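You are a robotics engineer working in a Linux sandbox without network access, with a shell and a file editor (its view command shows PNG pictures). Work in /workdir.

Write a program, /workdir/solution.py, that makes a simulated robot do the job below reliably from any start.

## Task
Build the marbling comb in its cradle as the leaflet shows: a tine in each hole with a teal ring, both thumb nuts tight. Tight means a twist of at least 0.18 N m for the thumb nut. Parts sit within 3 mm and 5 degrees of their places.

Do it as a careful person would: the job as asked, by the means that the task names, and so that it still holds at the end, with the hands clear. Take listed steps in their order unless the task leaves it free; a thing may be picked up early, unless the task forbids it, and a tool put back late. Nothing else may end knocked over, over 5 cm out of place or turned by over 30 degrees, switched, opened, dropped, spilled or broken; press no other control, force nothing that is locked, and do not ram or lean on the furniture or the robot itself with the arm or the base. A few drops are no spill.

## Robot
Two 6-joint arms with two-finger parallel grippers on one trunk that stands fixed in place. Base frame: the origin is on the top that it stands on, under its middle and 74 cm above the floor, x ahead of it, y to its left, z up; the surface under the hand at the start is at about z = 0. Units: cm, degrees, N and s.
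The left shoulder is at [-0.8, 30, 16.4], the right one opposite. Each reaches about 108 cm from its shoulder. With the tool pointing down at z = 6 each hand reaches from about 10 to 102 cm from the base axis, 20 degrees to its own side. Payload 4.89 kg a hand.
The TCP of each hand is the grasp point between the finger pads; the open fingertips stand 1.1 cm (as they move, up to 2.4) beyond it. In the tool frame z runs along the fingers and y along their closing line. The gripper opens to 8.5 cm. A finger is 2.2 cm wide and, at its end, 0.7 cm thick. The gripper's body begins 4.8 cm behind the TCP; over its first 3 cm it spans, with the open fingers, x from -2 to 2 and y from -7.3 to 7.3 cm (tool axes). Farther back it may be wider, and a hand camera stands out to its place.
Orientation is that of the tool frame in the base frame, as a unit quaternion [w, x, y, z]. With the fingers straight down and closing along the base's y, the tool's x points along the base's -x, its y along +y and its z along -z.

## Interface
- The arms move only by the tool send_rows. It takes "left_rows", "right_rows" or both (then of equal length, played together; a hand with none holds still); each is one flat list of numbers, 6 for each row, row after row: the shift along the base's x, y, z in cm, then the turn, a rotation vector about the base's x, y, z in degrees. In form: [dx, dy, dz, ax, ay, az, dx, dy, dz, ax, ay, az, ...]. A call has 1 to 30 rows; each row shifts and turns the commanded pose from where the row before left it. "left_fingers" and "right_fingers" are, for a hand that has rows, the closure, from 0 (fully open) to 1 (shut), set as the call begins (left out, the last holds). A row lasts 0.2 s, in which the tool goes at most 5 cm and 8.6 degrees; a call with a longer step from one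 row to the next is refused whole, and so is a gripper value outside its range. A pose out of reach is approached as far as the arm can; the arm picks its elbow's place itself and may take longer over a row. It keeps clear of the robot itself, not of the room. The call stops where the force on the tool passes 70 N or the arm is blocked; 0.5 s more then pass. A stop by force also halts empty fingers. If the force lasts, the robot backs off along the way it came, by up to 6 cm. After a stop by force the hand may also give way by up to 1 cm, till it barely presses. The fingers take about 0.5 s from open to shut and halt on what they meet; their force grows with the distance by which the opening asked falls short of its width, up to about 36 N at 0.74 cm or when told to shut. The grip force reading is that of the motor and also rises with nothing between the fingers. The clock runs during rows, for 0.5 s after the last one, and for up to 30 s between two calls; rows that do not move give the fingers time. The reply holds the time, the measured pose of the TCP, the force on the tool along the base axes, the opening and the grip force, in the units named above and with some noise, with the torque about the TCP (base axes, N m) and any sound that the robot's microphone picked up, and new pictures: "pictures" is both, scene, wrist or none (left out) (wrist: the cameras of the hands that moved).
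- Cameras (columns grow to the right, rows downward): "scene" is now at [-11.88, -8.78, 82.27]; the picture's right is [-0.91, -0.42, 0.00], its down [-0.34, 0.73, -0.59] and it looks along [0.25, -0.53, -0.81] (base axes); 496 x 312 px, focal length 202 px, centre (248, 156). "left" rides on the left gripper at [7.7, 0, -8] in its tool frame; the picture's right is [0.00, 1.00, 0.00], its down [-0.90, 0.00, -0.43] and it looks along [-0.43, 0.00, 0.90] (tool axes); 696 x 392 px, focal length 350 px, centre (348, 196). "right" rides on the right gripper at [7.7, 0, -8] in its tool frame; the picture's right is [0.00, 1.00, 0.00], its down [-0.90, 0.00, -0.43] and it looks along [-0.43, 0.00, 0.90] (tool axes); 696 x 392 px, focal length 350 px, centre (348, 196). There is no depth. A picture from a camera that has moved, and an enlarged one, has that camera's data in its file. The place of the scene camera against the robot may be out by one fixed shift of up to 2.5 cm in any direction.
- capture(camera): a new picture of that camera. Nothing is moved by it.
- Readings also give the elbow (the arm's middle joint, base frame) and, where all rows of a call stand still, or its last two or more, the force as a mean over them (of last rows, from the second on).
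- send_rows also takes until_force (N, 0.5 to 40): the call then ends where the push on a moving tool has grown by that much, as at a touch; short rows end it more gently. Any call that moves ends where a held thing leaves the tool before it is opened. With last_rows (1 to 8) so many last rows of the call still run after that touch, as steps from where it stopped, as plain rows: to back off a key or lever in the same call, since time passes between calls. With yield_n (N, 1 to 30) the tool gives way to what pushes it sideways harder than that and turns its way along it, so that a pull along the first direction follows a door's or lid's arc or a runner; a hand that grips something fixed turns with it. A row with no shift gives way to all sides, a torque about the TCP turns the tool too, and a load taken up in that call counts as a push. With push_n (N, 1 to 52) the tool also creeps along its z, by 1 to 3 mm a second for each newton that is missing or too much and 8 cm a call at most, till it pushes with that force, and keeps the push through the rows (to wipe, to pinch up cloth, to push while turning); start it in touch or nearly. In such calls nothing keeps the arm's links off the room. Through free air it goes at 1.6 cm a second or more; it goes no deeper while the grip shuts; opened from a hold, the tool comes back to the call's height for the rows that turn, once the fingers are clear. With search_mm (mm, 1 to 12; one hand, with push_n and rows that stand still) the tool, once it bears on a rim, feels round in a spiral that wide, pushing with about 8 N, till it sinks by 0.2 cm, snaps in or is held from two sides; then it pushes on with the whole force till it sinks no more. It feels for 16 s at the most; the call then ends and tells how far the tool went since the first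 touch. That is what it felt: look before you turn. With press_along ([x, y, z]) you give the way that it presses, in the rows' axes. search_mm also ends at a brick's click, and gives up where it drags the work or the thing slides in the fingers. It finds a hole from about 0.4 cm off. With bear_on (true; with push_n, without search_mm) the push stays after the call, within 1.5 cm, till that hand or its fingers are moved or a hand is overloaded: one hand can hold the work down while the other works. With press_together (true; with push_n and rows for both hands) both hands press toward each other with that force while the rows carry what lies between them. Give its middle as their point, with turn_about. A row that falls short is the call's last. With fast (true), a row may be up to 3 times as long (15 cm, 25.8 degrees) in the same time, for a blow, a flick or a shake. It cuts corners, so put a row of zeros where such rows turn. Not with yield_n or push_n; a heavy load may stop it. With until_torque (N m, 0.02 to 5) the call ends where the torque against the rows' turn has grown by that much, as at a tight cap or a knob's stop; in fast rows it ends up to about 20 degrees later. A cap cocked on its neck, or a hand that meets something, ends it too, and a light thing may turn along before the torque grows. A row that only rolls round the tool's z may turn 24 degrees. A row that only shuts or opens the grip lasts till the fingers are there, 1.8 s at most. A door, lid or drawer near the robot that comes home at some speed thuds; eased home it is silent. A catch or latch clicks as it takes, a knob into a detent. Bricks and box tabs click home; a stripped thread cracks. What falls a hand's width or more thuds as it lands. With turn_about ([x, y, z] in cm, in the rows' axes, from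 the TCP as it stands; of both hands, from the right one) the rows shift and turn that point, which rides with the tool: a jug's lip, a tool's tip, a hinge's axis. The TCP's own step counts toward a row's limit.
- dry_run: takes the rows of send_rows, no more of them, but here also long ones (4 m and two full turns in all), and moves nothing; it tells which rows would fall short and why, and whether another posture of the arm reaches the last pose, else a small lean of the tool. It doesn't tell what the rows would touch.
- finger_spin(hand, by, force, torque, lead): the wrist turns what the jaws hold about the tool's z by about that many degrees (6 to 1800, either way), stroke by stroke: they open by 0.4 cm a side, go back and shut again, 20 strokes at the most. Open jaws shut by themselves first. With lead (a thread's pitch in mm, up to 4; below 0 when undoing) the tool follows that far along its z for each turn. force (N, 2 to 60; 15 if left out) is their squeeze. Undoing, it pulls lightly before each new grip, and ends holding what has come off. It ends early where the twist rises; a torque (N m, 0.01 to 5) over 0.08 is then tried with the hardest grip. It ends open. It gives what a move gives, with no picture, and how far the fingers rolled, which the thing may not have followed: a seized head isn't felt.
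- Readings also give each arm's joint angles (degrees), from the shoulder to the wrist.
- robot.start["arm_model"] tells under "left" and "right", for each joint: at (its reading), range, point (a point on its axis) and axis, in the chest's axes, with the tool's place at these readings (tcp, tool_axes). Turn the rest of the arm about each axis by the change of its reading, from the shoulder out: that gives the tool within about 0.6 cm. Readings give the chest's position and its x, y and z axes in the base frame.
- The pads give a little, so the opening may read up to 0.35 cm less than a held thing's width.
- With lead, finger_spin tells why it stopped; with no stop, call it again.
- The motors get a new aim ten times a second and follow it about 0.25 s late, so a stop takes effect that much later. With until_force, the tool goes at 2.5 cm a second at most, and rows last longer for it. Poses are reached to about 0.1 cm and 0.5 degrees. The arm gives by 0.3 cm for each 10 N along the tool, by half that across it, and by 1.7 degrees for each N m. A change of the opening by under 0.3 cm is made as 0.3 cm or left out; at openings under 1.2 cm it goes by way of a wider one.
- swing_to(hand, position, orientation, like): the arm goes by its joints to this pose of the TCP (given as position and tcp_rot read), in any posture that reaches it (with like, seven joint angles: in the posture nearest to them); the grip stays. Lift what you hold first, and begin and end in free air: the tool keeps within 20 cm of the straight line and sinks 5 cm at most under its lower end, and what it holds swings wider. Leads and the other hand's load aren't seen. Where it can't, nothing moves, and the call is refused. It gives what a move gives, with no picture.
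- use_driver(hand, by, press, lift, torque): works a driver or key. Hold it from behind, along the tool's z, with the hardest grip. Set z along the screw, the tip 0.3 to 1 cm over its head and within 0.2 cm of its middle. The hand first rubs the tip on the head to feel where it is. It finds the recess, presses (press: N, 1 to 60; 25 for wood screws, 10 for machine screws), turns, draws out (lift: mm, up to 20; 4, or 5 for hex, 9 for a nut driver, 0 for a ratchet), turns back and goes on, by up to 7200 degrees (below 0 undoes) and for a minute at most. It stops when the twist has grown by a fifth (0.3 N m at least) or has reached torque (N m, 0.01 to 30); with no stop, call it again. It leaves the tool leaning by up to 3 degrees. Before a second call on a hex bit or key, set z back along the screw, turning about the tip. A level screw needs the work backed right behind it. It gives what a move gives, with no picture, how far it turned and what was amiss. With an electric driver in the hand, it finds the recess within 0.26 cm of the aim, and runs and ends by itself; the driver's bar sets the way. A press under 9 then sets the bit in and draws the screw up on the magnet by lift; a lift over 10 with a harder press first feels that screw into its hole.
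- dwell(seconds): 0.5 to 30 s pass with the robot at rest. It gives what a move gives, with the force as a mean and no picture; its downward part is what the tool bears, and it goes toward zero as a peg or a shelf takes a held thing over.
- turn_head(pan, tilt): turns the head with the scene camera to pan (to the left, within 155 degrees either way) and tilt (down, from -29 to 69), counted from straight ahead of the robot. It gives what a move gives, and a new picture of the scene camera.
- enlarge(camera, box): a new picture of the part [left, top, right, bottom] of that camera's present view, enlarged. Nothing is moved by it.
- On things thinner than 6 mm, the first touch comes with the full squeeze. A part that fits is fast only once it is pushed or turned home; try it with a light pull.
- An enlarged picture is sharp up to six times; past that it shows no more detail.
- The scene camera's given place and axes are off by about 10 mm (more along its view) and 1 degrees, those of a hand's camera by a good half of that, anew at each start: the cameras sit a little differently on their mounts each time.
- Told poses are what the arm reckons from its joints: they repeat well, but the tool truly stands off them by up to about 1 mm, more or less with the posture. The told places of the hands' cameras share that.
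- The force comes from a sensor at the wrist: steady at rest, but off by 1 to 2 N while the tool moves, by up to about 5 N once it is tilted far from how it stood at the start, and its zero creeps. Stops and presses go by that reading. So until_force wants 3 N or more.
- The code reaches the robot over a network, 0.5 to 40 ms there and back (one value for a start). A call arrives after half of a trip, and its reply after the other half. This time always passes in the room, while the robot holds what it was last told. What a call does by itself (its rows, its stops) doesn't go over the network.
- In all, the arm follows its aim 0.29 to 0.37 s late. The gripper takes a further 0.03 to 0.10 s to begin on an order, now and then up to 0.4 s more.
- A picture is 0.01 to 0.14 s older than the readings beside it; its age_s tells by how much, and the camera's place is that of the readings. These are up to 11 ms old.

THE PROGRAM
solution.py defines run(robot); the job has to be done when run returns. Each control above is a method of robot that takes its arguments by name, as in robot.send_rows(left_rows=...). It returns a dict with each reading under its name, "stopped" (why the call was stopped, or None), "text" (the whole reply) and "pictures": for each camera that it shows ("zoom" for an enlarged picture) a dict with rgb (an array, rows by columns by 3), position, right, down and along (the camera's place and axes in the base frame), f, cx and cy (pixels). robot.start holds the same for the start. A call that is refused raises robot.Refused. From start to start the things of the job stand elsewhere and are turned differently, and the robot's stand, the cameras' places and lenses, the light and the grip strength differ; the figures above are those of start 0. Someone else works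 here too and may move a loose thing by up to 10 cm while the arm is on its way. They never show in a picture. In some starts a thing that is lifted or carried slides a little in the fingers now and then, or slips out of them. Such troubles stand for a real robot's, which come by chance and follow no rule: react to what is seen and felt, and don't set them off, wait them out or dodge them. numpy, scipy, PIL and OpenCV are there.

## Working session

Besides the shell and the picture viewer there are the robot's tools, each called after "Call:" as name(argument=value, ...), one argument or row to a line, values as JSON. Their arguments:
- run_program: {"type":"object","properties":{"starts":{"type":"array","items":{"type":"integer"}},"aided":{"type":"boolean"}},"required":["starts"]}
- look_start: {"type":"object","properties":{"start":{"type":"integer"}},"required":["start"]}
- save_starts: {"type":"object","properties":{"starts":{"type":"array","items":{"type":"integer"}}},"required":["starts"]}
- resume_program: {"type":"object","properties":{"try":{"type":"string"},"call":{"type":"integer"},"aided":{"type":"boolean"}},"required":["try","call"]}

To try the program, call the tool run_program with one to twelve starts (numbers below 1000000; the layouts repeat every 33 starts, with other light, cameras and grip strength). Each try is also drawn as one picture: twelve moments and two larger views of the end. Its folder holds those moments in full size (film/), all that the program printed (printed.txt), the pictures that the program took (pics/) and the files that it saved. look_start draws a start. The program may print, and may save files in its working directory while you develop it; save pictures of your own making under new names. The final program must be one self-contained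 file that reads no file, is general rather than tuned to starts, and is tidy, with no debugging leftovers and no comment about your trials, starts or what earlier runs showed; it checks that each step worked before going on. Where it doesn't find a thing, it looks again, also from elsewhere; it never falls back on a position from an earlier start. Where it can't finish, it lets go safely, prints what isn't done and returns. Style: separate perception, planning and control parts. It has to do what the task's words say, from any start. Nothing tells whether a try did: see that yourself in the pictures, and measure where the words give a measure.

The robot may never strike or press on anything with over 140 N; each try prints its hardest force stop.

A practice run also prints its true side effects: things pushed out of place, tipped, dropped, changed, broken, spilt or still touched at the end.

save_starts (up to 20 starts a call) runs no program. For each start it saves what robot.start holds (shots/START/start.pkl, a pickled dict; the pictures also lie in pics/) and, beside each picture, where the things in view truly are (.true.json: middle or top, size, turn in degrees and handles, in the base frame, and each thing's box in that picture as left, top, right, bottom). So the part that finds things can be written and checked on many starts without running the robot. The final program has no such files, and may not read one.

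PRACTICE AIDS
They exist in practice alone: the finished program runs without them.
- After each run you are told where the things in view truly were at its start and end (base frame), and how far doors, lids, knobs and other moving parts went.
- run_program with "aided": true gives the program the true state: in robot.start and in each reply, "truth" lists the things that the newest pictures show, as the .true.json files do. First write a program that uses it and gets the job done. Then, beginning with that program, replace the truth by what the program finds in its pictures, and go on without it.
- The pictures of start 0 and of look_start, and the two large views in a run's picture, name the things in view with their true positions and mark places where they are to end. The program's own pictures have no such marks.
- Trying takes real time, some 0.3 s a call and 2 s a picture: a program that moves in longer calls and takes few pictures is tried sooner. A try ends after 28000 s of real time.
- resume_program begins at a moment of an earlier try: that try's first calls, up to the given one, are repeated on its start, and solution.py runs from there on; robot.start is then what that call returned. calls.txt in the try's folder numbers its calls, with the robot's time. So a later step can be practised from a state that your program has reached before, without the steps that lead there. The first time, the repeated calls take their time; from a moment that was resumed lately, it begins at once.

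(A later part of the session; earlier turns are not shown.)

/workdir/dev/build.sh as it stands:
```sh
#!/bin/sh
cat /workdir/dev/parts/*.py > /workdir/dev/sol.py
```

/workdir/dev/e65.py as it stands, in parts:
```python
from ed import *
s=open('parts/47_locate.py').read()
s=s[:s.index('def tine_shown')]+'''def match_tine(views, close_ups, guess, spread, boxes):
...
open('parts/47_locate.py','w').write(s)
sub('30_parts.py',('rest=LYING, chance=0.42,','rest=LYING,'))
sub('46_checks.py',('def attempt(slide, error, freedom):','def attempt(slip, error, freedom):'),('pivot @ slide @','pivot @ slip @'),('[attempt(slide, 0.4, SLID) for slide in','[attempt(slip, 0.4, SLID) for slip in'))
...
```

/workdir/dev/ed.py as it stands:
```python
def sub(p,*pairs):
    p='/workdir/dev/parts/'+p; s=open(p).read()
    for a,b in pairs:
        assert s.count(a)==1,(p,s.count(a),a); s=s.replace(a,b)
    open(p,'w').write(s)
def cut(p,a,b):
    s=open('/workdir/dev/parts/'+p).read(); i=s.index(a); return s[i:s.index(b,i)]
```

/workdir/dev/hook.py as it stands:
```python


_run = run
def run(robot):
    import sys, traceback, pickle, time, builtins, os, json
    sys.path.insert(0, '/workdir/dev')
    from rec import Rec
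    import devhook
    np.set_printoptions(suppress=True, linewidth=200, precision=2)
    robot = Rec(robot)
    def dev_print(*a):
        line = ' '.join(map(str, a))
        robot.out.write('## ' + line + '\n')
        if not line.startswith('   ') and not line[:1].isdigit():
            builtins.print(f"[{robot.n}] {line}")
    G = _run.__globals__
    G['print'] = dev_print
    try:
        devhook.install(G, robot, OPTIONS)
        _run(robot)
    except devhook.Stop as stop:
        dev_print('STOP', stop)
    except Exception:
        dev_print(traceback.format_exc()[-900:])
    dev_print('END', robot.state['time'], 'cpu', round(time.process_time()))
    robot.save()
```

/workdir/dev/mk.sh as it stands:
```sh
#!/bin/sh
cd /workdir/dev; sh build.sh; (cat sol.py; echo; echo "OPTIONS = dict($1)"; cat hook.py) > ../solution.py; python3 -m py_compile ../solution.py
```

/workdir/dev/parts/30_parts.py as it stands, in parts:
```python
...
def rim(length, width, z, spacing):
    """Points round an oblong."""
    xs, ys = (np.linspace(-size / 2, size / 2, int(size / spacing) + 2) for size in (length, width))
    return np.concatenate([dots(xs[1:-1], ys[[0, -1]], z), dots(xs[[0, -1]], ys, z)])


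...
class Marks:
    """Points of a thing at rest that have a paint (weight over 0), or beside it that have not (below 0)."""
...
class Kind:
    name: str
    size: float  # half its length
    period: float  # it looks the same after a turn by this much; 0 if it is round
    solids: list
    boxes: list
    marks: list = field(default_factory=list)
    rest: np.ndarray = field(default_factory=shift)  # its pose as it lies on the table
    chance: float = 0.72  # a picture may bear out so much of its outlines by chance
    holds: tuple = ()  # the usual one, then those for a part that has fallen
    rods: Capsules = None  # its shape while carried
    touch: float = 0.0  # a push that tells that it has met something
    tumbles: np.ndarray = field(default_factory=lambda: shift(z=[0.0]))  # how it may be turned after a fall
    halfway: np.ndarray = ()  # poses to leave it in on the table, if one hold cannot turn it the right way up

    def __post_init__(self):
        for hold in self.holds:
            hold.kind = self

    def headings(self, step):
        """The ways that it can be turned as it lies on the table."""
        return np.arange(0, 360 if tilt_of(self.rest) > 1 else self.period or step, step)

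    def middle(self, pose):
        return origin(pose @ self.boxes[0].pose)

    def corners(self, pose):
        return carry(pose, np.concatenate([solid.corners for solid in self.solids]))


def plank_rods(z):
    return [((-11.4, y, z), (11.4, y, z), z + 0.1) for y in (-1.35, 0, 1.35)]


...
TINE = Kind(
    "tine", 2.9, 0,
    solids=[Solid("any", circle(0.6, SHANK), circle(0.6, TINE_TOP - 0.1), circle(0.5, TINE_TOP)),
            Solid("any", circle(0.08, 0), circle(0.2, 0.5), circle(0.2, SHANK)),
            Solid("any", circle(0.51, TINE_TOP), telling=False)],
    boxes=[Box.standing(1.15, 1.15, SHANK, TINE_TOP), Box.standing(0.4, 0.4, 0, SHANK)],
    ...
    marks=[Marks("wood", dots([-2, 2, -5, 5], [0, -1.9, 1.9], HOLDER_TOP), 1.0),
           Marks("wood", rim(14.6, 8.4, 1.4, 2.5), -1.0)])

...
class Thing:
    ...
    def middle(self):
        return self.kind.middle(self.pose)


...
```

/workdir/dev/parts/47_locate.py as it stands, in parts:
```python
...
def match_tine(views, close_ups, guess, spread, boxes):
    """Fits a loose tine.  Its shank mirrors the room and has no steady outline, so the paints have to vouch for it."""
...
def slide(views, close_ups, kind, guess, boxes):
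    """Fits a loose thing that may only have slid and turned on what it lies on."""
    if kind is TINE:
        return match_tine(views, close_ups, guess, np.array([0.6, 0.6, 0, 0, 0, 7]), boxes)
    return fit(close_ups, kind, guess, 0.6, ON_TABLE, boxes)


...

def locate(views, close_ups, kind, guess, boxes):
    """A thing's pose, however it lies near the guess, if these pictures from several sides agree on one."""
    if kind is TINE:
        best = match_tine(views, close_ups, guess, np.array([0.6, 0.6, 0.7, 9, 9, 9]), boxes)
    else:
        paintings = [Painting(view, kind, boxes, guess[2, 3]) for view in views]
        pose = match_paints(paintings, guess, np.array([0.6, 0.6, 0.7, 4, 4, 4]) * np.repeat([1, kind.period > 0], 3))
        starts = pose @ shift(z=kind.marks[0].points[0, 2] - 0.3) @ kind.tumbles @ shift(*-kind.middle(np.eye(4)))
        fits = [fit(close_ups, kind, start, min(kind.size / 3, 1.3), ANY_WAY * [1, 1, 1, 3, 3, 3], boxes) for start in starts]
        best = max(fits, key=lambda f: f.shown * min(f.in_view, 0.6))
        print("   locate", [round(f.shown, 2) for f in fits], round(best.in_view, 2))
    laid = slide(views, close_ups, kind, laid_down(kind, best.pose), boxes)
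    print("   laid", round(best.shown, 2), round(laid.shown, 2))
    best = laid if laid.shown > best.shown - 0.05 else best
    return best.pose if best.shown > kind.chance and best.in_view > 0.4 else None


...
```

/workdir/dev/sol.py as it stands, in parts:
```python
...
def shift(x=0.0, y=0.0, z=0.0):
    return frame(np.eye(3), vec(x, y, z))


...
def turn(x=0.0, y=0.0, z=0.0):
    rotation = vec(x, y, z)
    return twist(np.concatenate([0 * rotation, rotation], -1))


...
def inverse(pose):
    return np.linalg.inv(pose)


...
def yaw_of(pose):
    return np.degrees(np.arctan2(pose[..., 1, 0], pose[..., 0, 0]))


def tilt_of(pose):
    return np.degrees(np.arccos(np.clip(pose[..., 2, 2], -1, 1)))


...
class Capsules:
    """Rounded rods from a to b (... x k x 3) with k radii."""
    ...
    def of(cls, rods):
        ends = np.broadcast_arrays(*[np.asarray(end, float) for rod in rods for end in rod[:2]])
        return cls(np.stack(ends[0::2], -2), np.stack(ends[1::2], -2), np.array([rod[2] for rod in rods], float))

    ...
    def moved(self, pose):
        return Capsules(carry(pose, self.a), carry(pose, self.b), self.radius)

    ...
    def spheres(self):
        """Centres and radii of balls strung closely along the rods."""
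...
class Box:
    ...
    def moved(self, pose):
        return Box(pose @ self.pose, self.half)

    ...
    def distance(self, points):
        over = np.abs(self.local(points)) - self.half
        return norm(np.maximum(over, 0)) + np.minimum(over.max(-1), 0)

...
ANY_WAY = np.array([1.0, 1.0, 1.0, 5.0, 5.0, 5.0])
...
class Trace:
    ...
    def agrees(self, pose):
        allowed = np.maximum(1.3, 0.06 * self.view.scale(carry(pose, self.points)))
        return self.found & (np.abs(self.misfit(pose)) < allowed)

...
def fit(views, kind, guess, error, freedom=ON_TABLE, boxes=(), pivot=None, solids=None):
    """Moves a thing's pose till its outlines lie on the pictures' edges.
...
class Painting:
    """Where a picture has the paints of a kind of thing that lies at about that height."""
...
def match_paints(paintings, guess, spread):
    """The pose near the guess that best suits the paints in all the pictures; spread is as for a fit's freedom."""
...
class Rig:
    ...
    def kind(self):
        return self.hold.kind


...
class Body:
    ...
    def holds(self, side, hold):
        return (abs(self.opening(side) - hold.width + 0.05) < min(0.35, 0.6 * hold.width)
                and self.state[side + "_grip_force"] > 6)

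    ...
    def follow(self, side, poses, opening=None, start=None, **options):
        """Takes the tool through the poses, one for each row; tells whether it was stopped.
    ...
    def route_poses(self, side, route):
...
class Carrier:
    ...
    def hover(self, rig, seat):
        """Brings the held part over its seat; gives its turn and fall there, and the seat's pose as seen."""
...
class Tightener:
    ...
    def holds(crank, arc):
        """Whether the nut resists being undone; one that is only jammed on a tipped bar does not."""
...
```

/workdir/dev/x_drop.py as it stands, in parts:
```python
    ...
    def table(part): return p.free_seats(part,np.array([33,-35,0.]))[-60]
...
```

```bash
cd /workdir/dev && cat > e66.py <<'EOF'
from ed import *
s=open('parts/47_locate.py').read()
s=s[:s.index('def locate(')]+'''def tumble(views, close_ups, kind, guess, boxes):
    """Fits of a thing that may lie in any way near the guess."""
    if kind is TINE:
        return [match_tine(views, close_ups, guess, np.array([0.6, 0.6, 0.7, 9, 9, 9]), boxes)]
    paintings = [Painting(view, kind, boxes, guess[2, 3]) for view in views]
    pose = match_paints(paintings, guess, np.array([0.6, 0.6, 0.7, 4, 4, 4]) * np.repeat([1, kind.period > 0], 3))
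    starts = pose @ shift(z=kind.marks[0].points[0, 2] - 0.3) @ kind.tumbles @ shift(*-kind.middle(np.eye(4)))
    return [fit(close_ups, kind, start, min(kind.size / 3, 1.3), ANY_WAY * [1, 1, 1, 3, 3, 3], boxes) for start in starts]


def laid_down(kind, pose, tilt):
    """The nearest pose with that tilt in which the thing lies on the table."""
    heading = turn(z=np.degrees(np.arctan2(pose[1, 2], pose[0, 2])))
    spin = yaw_of(inverse(heading @ turn(y=tilt_of(pose))) @ pose) if kind.period else 0.0
    turned = heading @ turn(y=tilt) @ turn(z=spin)
    pose = shift(*kind.middle(pose) - kind.middle(turned)) @ turned
    return shift(z=-kind.lowest(pose)) @ pose


def locate(views, close_ups, kind, guess, boxes):
    """A thing's pose near the guess, if these pictures from several sides agree on one.

    It is taken to lie flat on the table, unless another pose fits far better, or a little and has a prop.
    """
    def merit(found):
        agreeing = np.concatenate([t.agrees(found.pose) for t in found.traces] + [[0]]).mean() * (kind.period > 0)
        return (found.shown + 0.3 * agreeing) * min(found.in_view / 0.5, 1) * (kind.lowest(found.pose) > -0.5)

    free = max(tumble(views, close_ups, kind, guess, boxes), key=merit)
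    tilts = np.unique(tilt_of(np.array([kind.rest] + [hold.lie for hold in kind.holds[1:]])).round(3))
    laid = max((slide(views, close_ups, kind, laid_down(kind, free.pose, tilt), boxes) for tilt in tilts), key=merit)
    centres, radii = kind.rods.moved(free.pose).spheres()
    propped = min((box.distance(centres) - radii).min() for box in boxes) < 0.3 and (
        abs(tilt_of(free.pose) - tilt_of(laid.pose)) > 5 or kind.lowest(free.pose) > 0.4)
    best = free if merit(free) > merit(laid) + (0.02 if propped else 0.2) else laid
    print("   laid", round(merit(free), 2), round(tilt_of(free.pose)), round(merit(laid), 2), round(tilt_of(laid.pose)), propped, round(best.shown, 2), round(best.in_view, 2))
    if best.shown < kind.chance or best.in_view < 0.4:
        return None
    return shift(z=max(0.0, -kind.lowest(best.pose))) @ best.pose
'''
open('parts/47_locate.py','w').write(s)
sub('30_parts.py',('''for solid in self.solids]))

''','''for solid in self.solids]))

    def lowest(self, pose):
        return self.corners(pose)[:, 2].min()

'''),
('''           Marks("wood", rim(14.6, 8.4, 1.4, 2.5), -1.0)])''','''           Marks("wood", rim(14.6, 8.4, 1.4, 2.5), -1.0)],
    rods=Capsules.of([((-4.4, y, 1.4), (4.4, y, 1.4), 1.4) for y in (-1.3, 1.3)]))'''),
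("rods: Capsules = None  # its shape while carried","rods: Capsules = None  # its rough shape, if it is loose"))
EOF
python3 e66.py; sh build.sh; python3 t47.py tine 0 > /tmp/a.txt 2>&1 & python3 t47.py tine 1 > /tmp/b.txt 2>&1; wait; sort -k3,3 -k1,2 /tmp/a.txt /tmp/b.txt | grep -v "f .*None" | sed 's/tine shown \[[^]]*\]//g'; for k in 'thumb nut' 'handle bar' spine; do python3 t47.py "$k"; done
```

```text
100 111 T 0.94 3   laid 0.0 78 0.91 84 False 0.91 1.0 err [ 0.32  0.36 -0.63] tilt 84/100 0.8s
100 177 T 0.94 2   laid 0.95 78 0.94 84 False 0.94 1.0 err [ 0.21  2.18 -0.93] tilt 84/75 0.5s
100 202 T 0.94 2   laid 0.94 82 0.89 84 False 0.89 1.0 err [0.05 0.03 0.07] tilt 84/85 0.5s
100 228 T 0.95 2   laid 0.92 83 0.95 83 False 0.95 1.0 err [0.06 0.1  0.07] tilt 83/85 0.5s
100 59 T 0.98 2   laid 0.99 80 0.88 83 False 0.88 1.0 err [-0.06 -0.1   0.07] tilt 83/85 0.6s
100 85 T 0.98 3   laid 0.98 84 0.98 83 False 0.98 1.0 err [ 0.   -0.11  0.07] tilt 83/85 0.8s
109 104 T 0.83 2   laid 0.86 88 0.87 83 False 0.87 1.0 err [0.04 0.01 0.07] tilt 83/85 0.6s
109 196 T 0.95 3   laid 0.93 88 0.93 84 False 0.93 1.0 err [0.04 0.03 0.07] tilt 84/85 0.9s
109 226 T 0.99 2   laid 0.91 84 0.91 83 False 0.91 1.0 err [-0.13 -0.    0.07] tilt 83/85 0.5s
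109 253 T 0.99 2   laid 1.0 93 0.96 84 True 1.0 1.0 err [-0.06  0.02 -0.  ] tilt 93/95 0.6s
109 74 T 0.91 2   laid 0.83 67 0.53 83 True 0.83 1.0 err [-0.18 -0.    0.2 ] tilt 67/72 0.6s
111 106 T 0.97 2   laid 0.97 82 0.99 83 False 0.99 1.0 err [-0.02  0.01  0.07] tilt 83/85 0.5s
111 83 T 0.99 3   laid 1.0 85 1.0 84 False 1.0 1.0 err [ 0.02 -0.07  0.07] tilt 84/85 0.9s
116 192 T 0.99 2   laid 0.94 85 0.89 84 False 0.89 1.0 err [0.07 0.   0.07] tilt 84/85 0.5s
116 218 T 0.96 2   laid 0.95 89 0.92 84 False 0.92 1.0 err [0.15 0.04 0.07] tilt 84/85 0.5s
116 245 T 0.99 2   laid 0.99 80 0.99 83 False 0.99 1.0 err [-0.    0.06  0.07] tilt 83/85 0.5s
116 79 T 0.98 3   laid 0.94 85 0.88 84 False 0.88 1.0 err [0.04 0.04 0.07] tilt 84/85 0.8s
118 176 T 0.90 2   laid 0.97 89 0.95 84 False 0.95 1.0 err [ 0.04 -0.09  0.07] tilt 84/85 0.6s
118 203 T 1.00 3   laid 0.0 74 0.83 83 False 0.83 1.0 err [-0.04  0.04  0.07] tilt 83/85 0.7s
118 229 T 0.97 3   laid 0.97 81 0.95 83 False 0.95 1.0 err [-0.05  0.13  0.07] tilt 83/85 0.8s
100 111 f 0.43 3   laid 0.0 74 0.91 84 True 0.91 1.0 err [ 0.32  0.36 -0.63] tilt 84/100 0.8s
100 255 T 0.87 2 laid 0.86 9 0.8 0 False 0.8 0.77 err [ 0.04 -0.01  0.  ] tilt 0/0 1.9s
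100 255 f 0.64 3 laid 0.34 93 0.18 0 False 0.18 0.71 None 2.5s
109 136 T 0.87 3 laid 0.95 128 0.5 0 True 0.95 0.64 err [-0.04  0.08 -0.01] tilt 128/130 2.6s
109 280 T 0.87 3 laid 0.87 2 0.86 0 False 0.86 0.77 err [-0.05  0.04  0.  ] tilt 0/0 2.6s
115 52 T 0.53 3 laid 0.43 92 0.42 90 False 0.42 0.54 None 2.7s
116 133 T 0.85 3 laid 0.85 0 0.15 90 True 0.85 0.81 err [-0.01 -0.04 -0.02] tilt 0/0 2.6s
116 272 T 0.79 2 laid 0.98 2 0.95 0 False 0.95 0.78 err [-0.02 -0.01  0.  ] tilt 0/0 1.8s
118 49 T 0.86 3 laid 0.87 7 0.89 0 False 0.89 0.76 err [-0.02  0.11  0.  ] tilt 0/0 2.9s
118 253 T 0.83 3 laid 0.96 11 0.95 180 False 0.95 0.74 err [-0.08 -0.01  0.  ] tilt 180/180 2.9s
100 286 T 0.76 2 laid 1.28 0 1.27 0 False 1.0 1.0 err [ 0.01 -0.14  0.  ] tilt 0/0 1.2s
109 304 T 0.89 3 laid 1.11 109 0.49 90 False 0.86 1.0 err [-0.09 -0.05  0.05] tilt 109/111 2.0s
109 304 f 0.78 3 laid 0.6 99 0.49 90 False 0.42 1.0 None 2.1s
109 304 f 0.77 3 laid 1.11 109 0.49 90 False 0.86 1.0 err [-0.09 -0.05  0.05] tilt 109/111 2.0s
115 76 T 0.76 3 laid 1.15 5 1.16 0 True 0.9 1.0 err [ 0.01 -0.08  0.  ] tilt 0/0 2.4s
115 76 f 0.57 2 laid 0.0 17 1.15 0 False 0.89 1.0 err [ 0.05 -0.12  0.  ] tilt 0/0 1.6s
115 107 T 0.83 3 laid 1.01 62 0.2 90 True 0.85 0.98 err [ 1.42 -2.53  1.69] tilt 62/119 2.8s
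115 107 f 0.75 3 laid 0.62 118 0.12 90 True 0.45 1.0 None 2.7s
115 107 f 0.67 2 laid 0.4 123 0.14 90 True 0.27 1.0 None 1.8s
```

```bash
cd /workdir/dev && cat > x_slip.py <<'EOF'
# practice only: lets parts go on their way, inside the normal job
C,B=G['Carrier'],G['Body']; hover=C.hover; count={'n':0}
rng=np.random.default_rng(int(abs(robot.start['left_position'][1]*100+robot.start['right_position'][0]*1000))+opt.get('seed',0))
def my_hover(self,rig,seat):
    body=self.body; chance=opt['p'].get(rig.kind.name.split()[-1],0)
    if count['n']>=opt.get('most',5) or not rig.hold.usual or rng.random()>chance: return hover(self,rig,seat)
    count['n']+=1; travel=body.travel
    def cut(side,route,opening=None):
        poses=body.route_poses(side,route); k=max(1,int(len(poses)*min(1,rng.uniform(0,1.25))))
        body.follow(side,poses[:k]); body.follow(side,np.concatenate([poses[k:k+3],poses[:k+3][-1:]]),rig.hold.opening+1)
        raise G['Dropped'](f'TEST DROP {rig.kind.name} at {body.pose(side)[:3,3].round()}')
    body.travel=cut
    try: return hover(self,rig,seat)
    finally: body.travel=travel
C.hover=my_hover
EOF
sh mk.sh "no_screw=True,extra='/workdir/dev/x_slip.py',p=dict(tine=.25,nut=.5,bar=0,spine=0),most=5"
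```

```text
(no output)
```

Call:
run_program(
  starts=[100,109,115,118],
  aided=true,
)

```text
start 100: the program ran to its end; ended at 744 s after 545 calls; force stops 0; side effects: none; picture: runs/038_start100/film.png
truly, at the start (base frame, cm): comb spine middle [22.8, -18.0, 2.4], turned 179.0 degrees; comb tine middle [28.2, -4.1, 3.3], turned -57.0 degrees; comb tine middle [30.2, -7.5, 3.3], turned -57.0 degrees; comb tine middle [32.3, -10.9, 3.3], turned -57.0 degrees; comb tine middle [25.3, -68.3, 3.3], turned -54.0 degrees; comb tine middle [27.8, -71.4, 3.3], turned -54.0 degrees; comb handle bar middle [35.3, -65.5, 1.8], turned 92.0 degrees; thumb nut middle [15.6, -8.2, 0.7], turned -101.0 degrees; thumb nut middle [31.7, -36.4, 0.7], turned -18.0 degrees; tine holder middle [30.2, -7.5, 1.4], turned -59.0 degrees; walnut bow tie middle [34.0, 9.5, 0.7], turned 8.0 degrees; walnut bow tie middle [28.5, 9.5, 0.7], turned 3.0 degrees; comb leaflet middle [53.4, -39.0, 13.3], turned -94.0 degrees; walnut bow tie middle [23.0, 9.5, 0.7], turned -6.0 degrees; tine holder middle [25.3, -68.3, 1.4], turned -52.0 degrees; short frame bar middle [23.0, 19.1, 0.9], turned -3.0 degrees
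truly, at the end (base frame, cm): comb spine middle [20.5, -41.0, 7.2], turned 90.0 degrees; comb handle bar middle [20.5, -40.9, 9.0], turned 90.0 degrees; thumb nut middle [20.5, -30.6, 9.7], turned -121.0 degrees; thumb nut middle [20.5, -51.4, 9.7], turned 49.0 degrees; tine holder middle [25.3, -68.3, 1.4], turned -52.0 degrees; comb leaflet middle [53.4, -39.0, 13.3], turned -94.0 degrees
[44] Trying again, as the handle bar is not where it was.
[137] Trying again, as TEST DROP tine at [ 36. -23.   5.].
[193] Trying again, as the part slipped from the left hand.
[311] Trying again, as TEST DROP tine at [ 20. -39.  16.].
[507] Trying again, as TEST DROP thumb nut at [ 21. -51.  14.].
[540] Trying again, as TEST DROP thumb nut at [ 21. -51.  14.].
[545] STOP nuts placed
[545] END 744.5 cpu 96

start 109: the program ran to its end; ended at 697 s after 551 calls; force stops 0; side effects: none; picture: runs/038_start109/film.png
truly, at the start (base frame, cm): comb spine middle [33.3, -29.3, 2.4], turned -60.0 degrees; comb tine middle [16.3, -70.1, 3.3], turned -95.0 degrees; comb tine middle [16.0, -74.1, 3.3], turned -95.0 degrees; comb tine middle [15.9, -78.1, 3.3], turned -95.0 degrees; comb handle bar middle [30.0, -55.1, 1.8], turned 72.0 degrees; thumb nut middle [27.1, 4.9, 0.7], turned 30.0 degrees; thumb nut middle [41.3, -75.8, 0.7], turned -120.0 degrees; tine holder middle [19.0, -6.7, 1.4], turned -115.0 degrees; tine holder middle [16.1, -74.1, 1.4], turned -93.0 degrees; comb leaflet middle [54.3, -40.4, 13.3], turned -86.0 degrees; short frame bar middle [23.0, 19.1, 0.9], turned -3.0 degrees
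truly, at the end (base frame, cm): comb spine middle [20.4, -41.0, 7.2], turned -90.0 degrees; comb tine middle [21.3, -42.5, 4.3], turned -89.0 degrees; comb tine middle [19.5, -39.5, 4.3], turned -60.0 degrees; comb tine middle [35.2, -48.2, 0.4], turned -8.0 degrees; comb tine middle [21.3, -48.5, 4.3], turned 60.0 degrees; comb handle bar middle [30.0, -55.1, 1.8], turned 72.0 degrees; thumb nut middle [30.0, -36.0, 0.7], turned -136.0 degrees; frame leaflet middle [51.9, 45.0, 13.3], turned -90.0 degrees
[51] Trying again, as TEST DROP thumb nut at [ 30. -36.   5.].
[83] Trying again, as TEST DROP tine at [ 21. -20.   5.].
[114] Trying again, as TEST DROP tine at [ 39. -39.  14.].
[171] Trying again, as TEST DROP tine at [ 37. -21.   5.].
[412] Trying again, as TEST DROP tine at [ 21. -42.  16.].
[548] A step failed, as no hand can carry the tine.
[548] A step failed, as no hand can carry the tine.
[548] A step failed, as no hand can carry the tine.
[551] Not done: set the tines, lay the handle bar, start the nuts, tighten the nuts.
[551] END 696.8 cpu 90

start 115: the program ran to its end; ended at 1297 s after 792 calls; force stops 0; side effects: none; picture: runs/038_start115/film.png
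truly, at the start (base frame, cm): comb tine middle [13.3, -64.3, 3.3], turned -94.0 degrees; comb tine middle [13.1, -68.3, 3.3], turned -94.0 degrees; comb tine middle [13.0, -72.3, 3.3], turned -94.0 degrees; comb handle bar middle [42.0, -81.6, 1.8], turned 70.0 degrees; thumb nut middle [30.8, -44.1, 0.7], turned -116.0 degrees; thumb nut middle [28.3, -61.2, 0.7], turned -3.0 degrees; tine holder middle [13.1, -68.3, 1.4], turned -92.0 degrees; tine holder middle [29.2, -8.1, 1.4], turned -58.0 degrees
truly, at the end (base frame, cm): comb spine middle [20.5, -41.0, 7.2], turned 90.0 degrees; comb handle bar middle [20.4, -40.9, 9.0], turned 90.0 degrees; thumb nut middle [20.5, -30.6, 9.7], turned 170.0 degrees; thumb nut middle [28.1, -59.4, 0.7], turned -104.0 degrees; frame leaflet middle [51.9, 45.0, 13.3], turned -90.0 degrees; short frame bar middle [23.0, 27.1, 0.9], turned 3.0 degrees; short frame bar middle [23.0, 19.1, 0.9], turned -3.0 degrees
[108] Trying again, as TEST DROP thumb nut at [ 33. -45.   9.].
[221] Trying again, as TEST DROP tine at [ 23. -62.  16.].
[285] Trying again, as TEST DROP tine at [ 30. -35.   5.].
[350] Trying again, as TEST DROP tine at [ 22. -36.  16.].
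[457] Trying again, as TEST DROP tine at [ 21. -44.  16.].
[567] Trying again, as the fingers missed the thumb nut.
[641] A step failed, as the thumb nut was not found again.
[717] A step failed, as the thumb nut was not found again.
[790] A step failed, as the thumb nut was not found again.
[792] Not done: start the nuts, tighten the nuts.
[792] END 1296.7 cpu 264

start 118: the program ran to its end; ended at 718 s after 552 calls; force stops 0; side effects: none; picture: runs/038_start118/film.png
truly, at the start (base frame, cm): comb spine middle [13.9, -27.6, 2.4], turned 2.0 degrees; comb tine middle [38.9, -74.4, 3.3], turned -127.0 degrees; comb tine middle [36.5, -77.6, 3.3], turned -127.0 degrees; comb tine middle [34.3, -80.9, 3.3], turned -127.0 degrees; comb handle bar middle [39.8, -94.3, 1.8], turned 17.0 degrees; thumb nut middle [37.7, -27.0, 0.7], turned 131.0 degrees; thumb nut middle [34.8, -46.1, 0.7], turned 33.0 degrees; short frame bar middle [23.0, 14.1, 0.9], turned -3.0 degrees; comb leaflet middle [52.0, -37.2, 13.3], turned -92.0 degrees; tine holder middle [36.6, -77.7, 1.4], turned -125.0 degrees; tine holder middle [15.4, -14.2, 1.4], turned -83.0 degrees
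truly, at the end (base frame, cm): comb spine middle [20.5, -46.0, 7.2], turned 90.0 degrees; comb tine middle [15.0, -42.0, 0.4], turned -148.0 degrees; comb tine middle [21.4, -41.4, 4.3], turned 43.0 degrees; comb tine middle [19.5, -38.5, 4.3], turned 49.0 degrees; comb tine middle [19.6, -50.4, 4.3], turned 163.0 degrees; comb tine middle [21.3, -53.4, 4.3], turned -153.0 degrees; comb tine middle [21.3, -47.5, 4.3], turned -14.0 degrees; comb handle bar middle [30.0, -24.1, 1.8], turned 120.0 degrees; frame leaflet middle [51.9, 40.0, 13.3], turned -90.0 degrees; short frame bar middle [23.0, 14.1, 0.9], turned -3.0 degrees
[277] Trying again, as TEST DROP tine at [ 30. -35.   5.].
[433] Trying again, as TEST DROP tine at [ 22. -43.  18.].
[458] A step failed, as no hand can carry the tine.
[549] A step failed, as no hand can carry the tine.
[549] A step failed, as no hand can carry the tine.
[552] Not done: set the tines, lay the handle bar, start the nuts, tighten the nuts.
[552] END 717.6 cpu 109
```

```bash
cd /workdir/runs && grep "^##" 038_start115/trace.txt | sed -n '/carry handle bar/,$p' | tail -150 | cut -c1-170 | grep -v "held\|base " | head -90; sed -n '/^55[0-9] /,/^57[0-9] /p' 038_start115/trace.txt | cut -c1-190 | head -50
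```

```text
##    lowered 0.0 0.0 0.1 [-0.5 -0.8  2.1]
##    tine shown [1. 1. 0. 0. 1.]
##    refit tine 1.0 1.0 [-0.03  0.06 -0.   -0.    0.    0.67]
##    lies [-0.03  0.06 -0.   -0.    0.    0.67]
## 432 carry tine right 0 6.6 [ 13.3 -64.4   0.4] [ 27.4 -40.6   0.1]
##    refit tine holder 1.0 0.96 [-0.04 -0.05  0.   -0.    0.   -0.01]
##    tine? 0.93 0.99 0.23
##    refit tine holder 1.0 0.98 [ 0.02  0.04  0.   -0.    0.   -0.08]
##    tine? 1.0 0.99 0.19
## Trying again, as TEST DROP tine at [ 30. -35.   5.].
##    lead [ 29.4 -36.8   0.7] 0.9
##    tine shown [1.   1.   0.01 0.   1.  ]
##    tine shown [0.99 0.99 0.   0.   0.74]
##    laid 0.99 83 0.99 83 False 0.99 1.0
##    located [ 29.73 -36.6    0.74] 83.5
## 485 carry spine left 0 3.1 [ 20.3 -20.6   0. ] [ 20.5 -41.    4.8]
##    refit spine 1.0 0.86 [-0.05  0.04 -0.    0.   -0.    0.07]
##    refit spine 1.0 0.83 [ 0.01 -0.01 -0.   -0.   -0.   -0.02]
##    lowered 0.0 0.0 -0.05 [-1.1  1.   2.8]
##    seated 1.0 0.87 [-0.04  0.02 -0.02 -0.19 -0.14 -0.01] [-0.04  0.02  0.01 -0.04  0.02 -0.06]
## 524 carry tine left 0 0.6 [ 31.4 -11.6   0.4] [ 21.4 -36.5   1.4]
##    refit tine holder 1.0 0.84 [-0.03 -0.01 -0.    0.   -0.    0.02]
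##    tine? 0.93 1.0 0.45
##    refit tine holder 0.88 0.78 [-0.01  0.01 -0.    0.   -0.   -0.04]
##    tine? 1.0 0.99 0.36
## Trying again, as TEST DROP tine at [ 22. -36.  16.].
##    tine? 0.75 1.0 0.47
## 550 carry tine left 0 0.7 [29.2 -8.2  0.4] [ 19.6 -33.5   1.4]
##    refit tine holder 0.97 1.0 [ 0.01  0.   -0.    0.    0.    0.03]
##    tine? 0.86 1.0 0.43
##    refit tine holder 0.98 0.95 [ 0.02 -0.01 -0.    0.   -0.   -0.03]
##    tine? 0.95 0.99 0.34
##    lowered 0.0 0.0 0.04 [-0.4  0.3  0.8]
##    tine? 1.0 1.0 0.45
## 586 carry tine left 0 0.9 [27.1 -4.8  0.4] [ 21.4 -42.5   1.4]
##    refit tine holder 0.99 0.96 [-0.01 -0.01 -0.    0.    0.    0.05]
##    tine? 1.0 0.98 0.36
##    refit tine holder 1.0 0.96 [ 0.04  0.03 -0.    0.    0.   -0.03]
##    tine? 0.95 0.98 0.32
##    lowered 0.0 0.0 -0.04 [-1.4 -0.7 -0.2]
##    tine? 0.93 0.99 0.39
## 626 carry tine left 0 3.2 [ 27.1 -41.2   0.1] [ 19.6 -39.5   1.4]
##    tine shown [1. 1. 0. 0. 1.]
##    refit tine 1.0 1.0 [-0.12 -0.05 -0.   -0.    0.   -0.94]
##    tine shown [0.99 1.   0.   0.03 0.94]
##    refit tine 0.98 1.0 [ 0.03  0.03 -0.   -0.    0.    0.31]
##    lowered 0.0 0.0 -0.09 [-3.4 -1.1 -1.8]
##    tine? 0.57 0.96 0.23
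## 659 carry tine left 0 3.5 [19.3 -7.4  0.1] [ 19.6 -45.5   1.4]
##    tine shown [0.98 1.   0.01 0.   1.  ]
##    refit tine 0.98 1.0 [-0.14 -0.16 -0.    0.    0.    1.43]
##    tine shown [0.99 1.   0.   0.   1.  ]
##    refit tine 0.99 1.0 [ 0.01  0.01 -0.    0.   -0.    0.04]
## Trying again, as TEST DROP tine at [ 21. -44.  16.].
##    tine? 0.67 0.97 0.32
## 690 carry tine left 0 3.6 [ 29.9 -33.4   0.1] [ 21.4 -48.5   1.4]
##    tine shown [1. 1. 0. 0. 1.]
##    refit tine 1.0 1.0 [-0.05  0.03 -0.   -0.   -0.    0.  ]
##    tine shown [1.   1.   0.   0.01 0.94]
##    refit tine 0.99 1.0 [ 0.13  0.01 -0.   -0.   -0.    1.66]
##    lowered 0.0 0.0 -0.01 [-2.9 -1.1 -2.3]
##    tine? 0.71 0.97 0.2
##    tine? 0.64 0.98 0.31
##    tine? 0.45 0.97 0.28
##    tine? 0.67 0.99 0.31
##    tine? 0.64 0.98 0.25
##    tine? 0.75 1.0 0.31
##    tine? 1.0 0.99 0.24
## 729 carry handle bar left 0 1.8 [ 38.  -33.5   0. ] [ 20.5 -41.    7.2]
##    refit handle bar 1.0 0.82 [ 0.02 -0.07  0.    0.    0.    0.01]
##    refit handle bar 1.0 0.79 [-0.02 -0.02 -0.    0.    0.    0.04]
##    lowered 0.0 0.0 0.0 [-2.2 -0.4  2.9]
##    seated 0.97 0.81 [-0.15 -0.11 -0.11 -0.06  0.7  -0.02] [-0.16 -0.11 -0.1  -0.15 -0.11 -0.12]
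## 766 carry thumb nut left 0 0.7 [ 30.8 -44.2   0. ] [ 20.5 -30.6   9. ]
##    refit thumb nut 1.0 0.82 [-0.04 -0.03  0.   -0.   -0.   -0.  ]
##    refit thumb nut 1.0 0.84 [-0.   -0.02  0.   -0.   -0.   -0.  ]
##    lowered 0.0 0.0 -0.01 [-1.5  0.8  4.1]
##    seated 0.92 0.82 [-0.02  0.01 -0.05 -0.09 -0.01  0.  ] [-0.02  0.01 -0.05]
## 796 carry thumb nut left 0 2.0 [ 33.9 -52.2   0. ] [ 20.5 -51.4   9. ]
##    refit thumb nut 1.0 0.77 [-0.03 -0.1   0.   -0.   -0.    0.  ]
##    refit thumb nut 1.0 0.77 [-0.05  0.    0.   -0.   -0.    0.  ]
## Trying again, as the fingers missed the thumb nut.
##    lead [ 28.2 -59.8   0.7] 0.8
## A step failed, as the thumb nut was not found again.
##    lead [ 28.2 -59.4   0.7] 0.74
## A step failed, as the thumb nut was not found again.
##    lead [ 27.8 -59.8   0.7] 0.7
## A step failed, as the thumb nut was not found again.
## Not done: start the nuts, tighten the nuts.
## END 1296.7 cpu 264
550 784.3 send_rows l n1 d[-0.05 0.01 -0.06 -0.03 -0.2 0.38]  p[20.56 -30.41 13.87] F[-1.0 0.1 -0.8] T[0.03 -0.15 0.01] o2.6 g27.8 
551 785.1 send_rows l n1 d[0.02 -0.09 -0.04 0.3 0.12 -0.25]  p[20.58 -30.59 13.75] F[-1.2 0.2 -1.6] T[-0.01 -0.15 0.03] o2.6 g27.5 
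552 785.9 send_rows l n1 d[-0.0 0.09 0.08 -0.07 -0.22 -0.09]  p[20.55 -30.46 13.91] F[-1.4 -0.1 -1.1] T[0.04 -0.17 0.02] o2.6 g27.5 
553 789.8 send_rows l n16 d[0.03 -0.04 -2.33 -0.0 -0.31 0.38] {'until_force': 6.0} p[20.61 -30.52 11.72] F[-1.5 0.8 4.1] T[0.1 -0.07 0.02] o2.6 g27.9 
##    lowered 0.0 0.0 -0.01 [-1.5  0.8  4.1]
554 791.2 send_rows l n1 d[0.0 0.0 0.0 0.0 0.0 0.0] {'left_fingers': 0.55} p[20.61 -30.52 11.71] F[-0.9 0.3 -0.4] T[-0.01 -0.13 0.03] o3.79 g0.0 
555 793.6 send_rows l n9 d[1.33 0.78 8.87 0.0 0.0 0.0]  p[21.9 -29.7 20.4] F[-1.3 0.0 -1.2] T[0.03 -0.19 0.03] o3.79 g0.1 
556 793.6 capture
##    base 1.0 0.35 [-0.06  0.07 -0.02  0.09 -0.03 -0.07]
##    seated 0.92 0.82 [-0.02  0.01 -0.05 -0.09 -0.01  0.  ] [-0.02  0.01 -0.05]
557 793.6 dry_run
558 793.6 dry_run
559 796.5 send_rows l n10 d[12.52 -16.94 -9.92 -21.34 11.49 52.53]  p[34.44 -46.66 10.44] F[-2.6 -1.3 -1.3] T[0.1 -0.3 0.2] o3.79 g0.1 
## 796 carry thumb nut left 0 2.0 [ 33.9 -52.2   0. ] [ 20.5 -51.4   9. ]
560 796.5 capture
##    refit thumb nut 1.0 0.77 [-0.03 -0.1   0.   -0.   -0.    0.  ]
561 798.2 send_rows l n5 d[-0.26 -2.19 -3.35 -0.11 -0.08 0.17]  p[34.17 -48.87 7.09] F[-2.7 -1.4 -1.4] T[0.11 -0.31 0.22] o3.79 g0.0 
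562 798.2 capture
##    refit thumb nut 1.0 0.77 [-0.05  0.    0.   -0.   -0.    0.  ]
563 801.0 send_rows l n6 d[-0.28 -2.61 -4.24 0.16 0.34 -0.37] {'until_force': 7} p[33.87 -51.51 2.9] F[-2.5 -1.2 -1.7] T[0.05 -0.27 0.2] o3.79 g0.0 
564 801.8 send_rows l n1 d[0.02 0.03 -0.05 -0.37 -0.12 0.27]  p[33.95 -51.4 2.81] F[-2.5 -1.3 -1.3] T[0.1 -0.28 0.2] o3.79 g0.1 
565 802.6 send_rows l n1 d[-0.06 -0.08 0.04 0.48 -0.03 0.15]  p[33.88 -51.51 2.85] F[-2.3 -1.3 -1.1] T[0.11 -0.26 0.19] o3.79 g0.1 
566 803.4 send_rows l n1 d[0.01 0.03 0.0 -0.21 -0.11 -0.24]  p[33.87 -51.5 2.85] F[-2.1 -1.2 -1.6] T[0.05 -0.21 0.17] o3.79 g0.1 
567 804.4 send_rows l n1 d[0.0 0.0 0.0 0.0 0.0 0.0] {'left_fingers': 1.0} p[33.87 -51.5 2.85] F[-2.2 -1.2 -1.7] T[0.05 -0.22 0.18] o0.0 g22.5 
## Trying again, as the fingers missed the thumb nut.
568 805.6 send_rows l n1 d[0.0 0.0 0.0 0.0 0.0 0.0] {'left_fingers': 0.55} p[33.87 -51.5 2.85] F[-1.9 -1.3 -1.7] T[0.06 -0.2 0.16] o3.79 g0.1 
569 808.0 send_rows l n9 d[0.43 4.75 7.63 0.0 0.0 0.0]  p[34.28 -46.7 10.55] F[-2.7 -1.3 -1.8] T[0.06 -0.32 0.21] o3.79 g0.1 
570 808.0 dry_run
```

```bash
cd /workdir/runs && for r in 109 118; do grep "^##" 038_start$r/trace.txt | grep -A12 "TEST DROP" | cut -c1-150 | grep -v "held\|base \|tine shown" | tail -22; grep -B1 "located" 038_start$r/trace.txt | tail -3;  grep -n "enlarge" 038_start$r/trace.txt | tail -0; awk '/^[0-9]/{n=$1} /located/{print n}' 038_start$r/trace.txt | tail -1; done
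```

```text
## 205 carry tine right 0 6.4 [ 16.3 -70.2   0.4] [ 33.4 -15.4   0.1]
##    refit tine holder 1.0 0.98 [-0.02 -0.03  0.   -0.    0.   -0.12]
##    tine? 0.64 0.99 0.26
##    refit tine holder 1.0 0.98 [ 0.01  0.01  0.   -0.    0.    0.06]
##    tine? 0.88 0.99 0.23
--
## Trying again, as TEST DROP tine at [ 37. -21.   5.].
##    lead [ 35.4 -19.    0.7] 0.97
##    laid 0.97 78 0.95 83 False 0.95 1.0
##    located [ 35.5  -19.17   0.74] 83.5
## 268 carry tine right 0 6.7 [ 32.8 -14.7   0.1] [ 33.4 -15.4   0.1]
##    refit tine 1.0 1.0 [-0.04 -0.05 -0.    0.    0.    1.15]
##    refit tine 1.0 1.0 [-0.04 -0.03 -0.    0.    0.    0.55]
--
## Trying again, as TEST DROP tine at [ 21. -42.  16.].
##    tine? 0.62 0.48 -0.04
##    lead [ 20.2 -46.4   6.9] 0.88
##    laid 0.97 80 -0.01 84 True 0.97 1.0
##    located [ 20.35 -46.33   6.75] 80.0
## 532 carry tine left 1 6.3 [ 21.7 -41.3   5.8] [ 32.6 -24.6   0.1]
##    refit tine 0.98 1.0 [-0.07  0.   -0.    0.   -0.    0.27]
##    refit tine 0.98 1.0 [-0.05  0.01 -0.    0.   -0.    0.72]
--
##    laid 0.97 80 -0.01 84 True 0.97 1.0
##    located [ 20.35 -46.33   6.75] 80.0
428
## Trying again, as TEST DROP tine at [ 30. -35.   5.].
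##    lead [ 29.8 -38.8   0.7] 0.89
##    laid 0.98 86 0.97 83 False 0.97 1.0
##    located [ 30.05 -38.73   0.74] 83.5
##    put not confirmed False left hand would fall short: row 24 (row 24: the arm would meet the other arm; short by 1.1 cm and 0.0 degrees; another p
##    put not confirmed False left hand would fall short: row 24 (row 24: the arm would meet the other arm; short by 1.1 cm and 0.0 degrees; another p
##    put not confirmed False left hand would fall short: row 23 (row 23: the arm would meet the other arm; short by 1.8 cm and 0.0 degrees; another p
##    put not confirmed False left hand would fall short: row 25 (row 25: the arm would meet the other arm; short by 8.0 cm and 0.0 degrees; another p
##    put not confirmed False left hand would fall short: row 23 (row 23: the arm would meet the other arm; short by 1.6 cm and 0.0 degrees; another p
##    put not confirmed False left hand would fall short: row 25 (row 25: the arm would meet the other arm; short by 8.0 cm and 0.0 degrees; another p
##    no way False left hand would fall short: row 19 (row 19: the arm would meet the robot's body; short by 0.7 cm and 0.0 degrees; another posture o
--
## Trying again, as TEST DROP tine at [ 22. -43.  18.].
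##    tine? 0.38 0.07 -0.01
##    lead [ 14.1 -39.9   0.7] 0.7
##    laid 0.97 97 0.98 84 True 0.98 0.94
##    located [ 13.94 -39.89   0.74] 83.5
## A step failed, as no hand can carry the tine.
##    no way True [-38.  16. 105. 104. 120. 121.]
##    no way True [-34.  22. 100.  96. 127. 130.]
##    no way True [-38.  27.  90.  85. 121. 141.]
## 603 carry tine right 0 3.7 [ 38.9 -74.3   0.4] [ 19.6 -50.4   1.4]
--
##    laid 0.97 97 0.98 84 True 0.98 0.94
##    located [ 13.94 -39.89   0.74] 83.5
458
```

```bash
cd /workdir/dev && ls && wc -l parts/* && cat build.sh mk.sh
```

```text
__pycache__
build.sh
capfit.py
capfit2.py
devhook.py
e1.py
e2.py
e3.py
e4.py
e5.py
e6.py
e60.py
e61.py
e62.py
e63.py
e64.py
e65.py
e66.py
e7.py
ed.py
exp_nuts.py
exp_tw.py
hook.py
kin0.py
meas1.py
meas2.py
mk.sh
parts
parts_bak_036
parts_bak_037
plib.py
probe_an.py
rec.py
replay.py
rows.pkl
scat.py
show.py
sol.py
t.py
t1.py
t10.py
t11.py
t12.py
t13.py
t14.py
t15.py
t16.py
t17.py
t18.py
t19.py
t2.py
t20.py
t21.py
t22.py
t3.py
t30.py
t31.py
t32.py
t33.py
t34.py
t35.py
t36.py
t37.py
t38.py
t39.py
t4.py
t40.py
t41.py
t42.py
t43.py
t44.py
t45.py
t46.py
t46.sh
t47.py
t5.py
t6.py
t7.py
t8.py
t9.py
t_kin.py
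vis0.py
x_drop.py
x_slip.py
xb.py
   204 parts/10_geometry.py
   139 parts/20_robot.py
   321 parts/30_parts.py
   306 parts/40_perception.py
   100 parts/45_stock.py
    46 parts/46_checks.py
    74 parts/47_locate.py
   403 parts/50_planning.py
   213 parts/60_control.py
   597 parts/70_job.py
  2403 total
#!/bin/sh
cat /workdir/dev/parts/*.py > /workdir/dev/sol.py
#!/bin/sh
cd /workdir/dev; sh build.sh; (cat sol.py; echo; echo "OPTIONS = dict($1)"; cat hook.py) > ../solution.py; python3 -m py_compile ../solution.py
```

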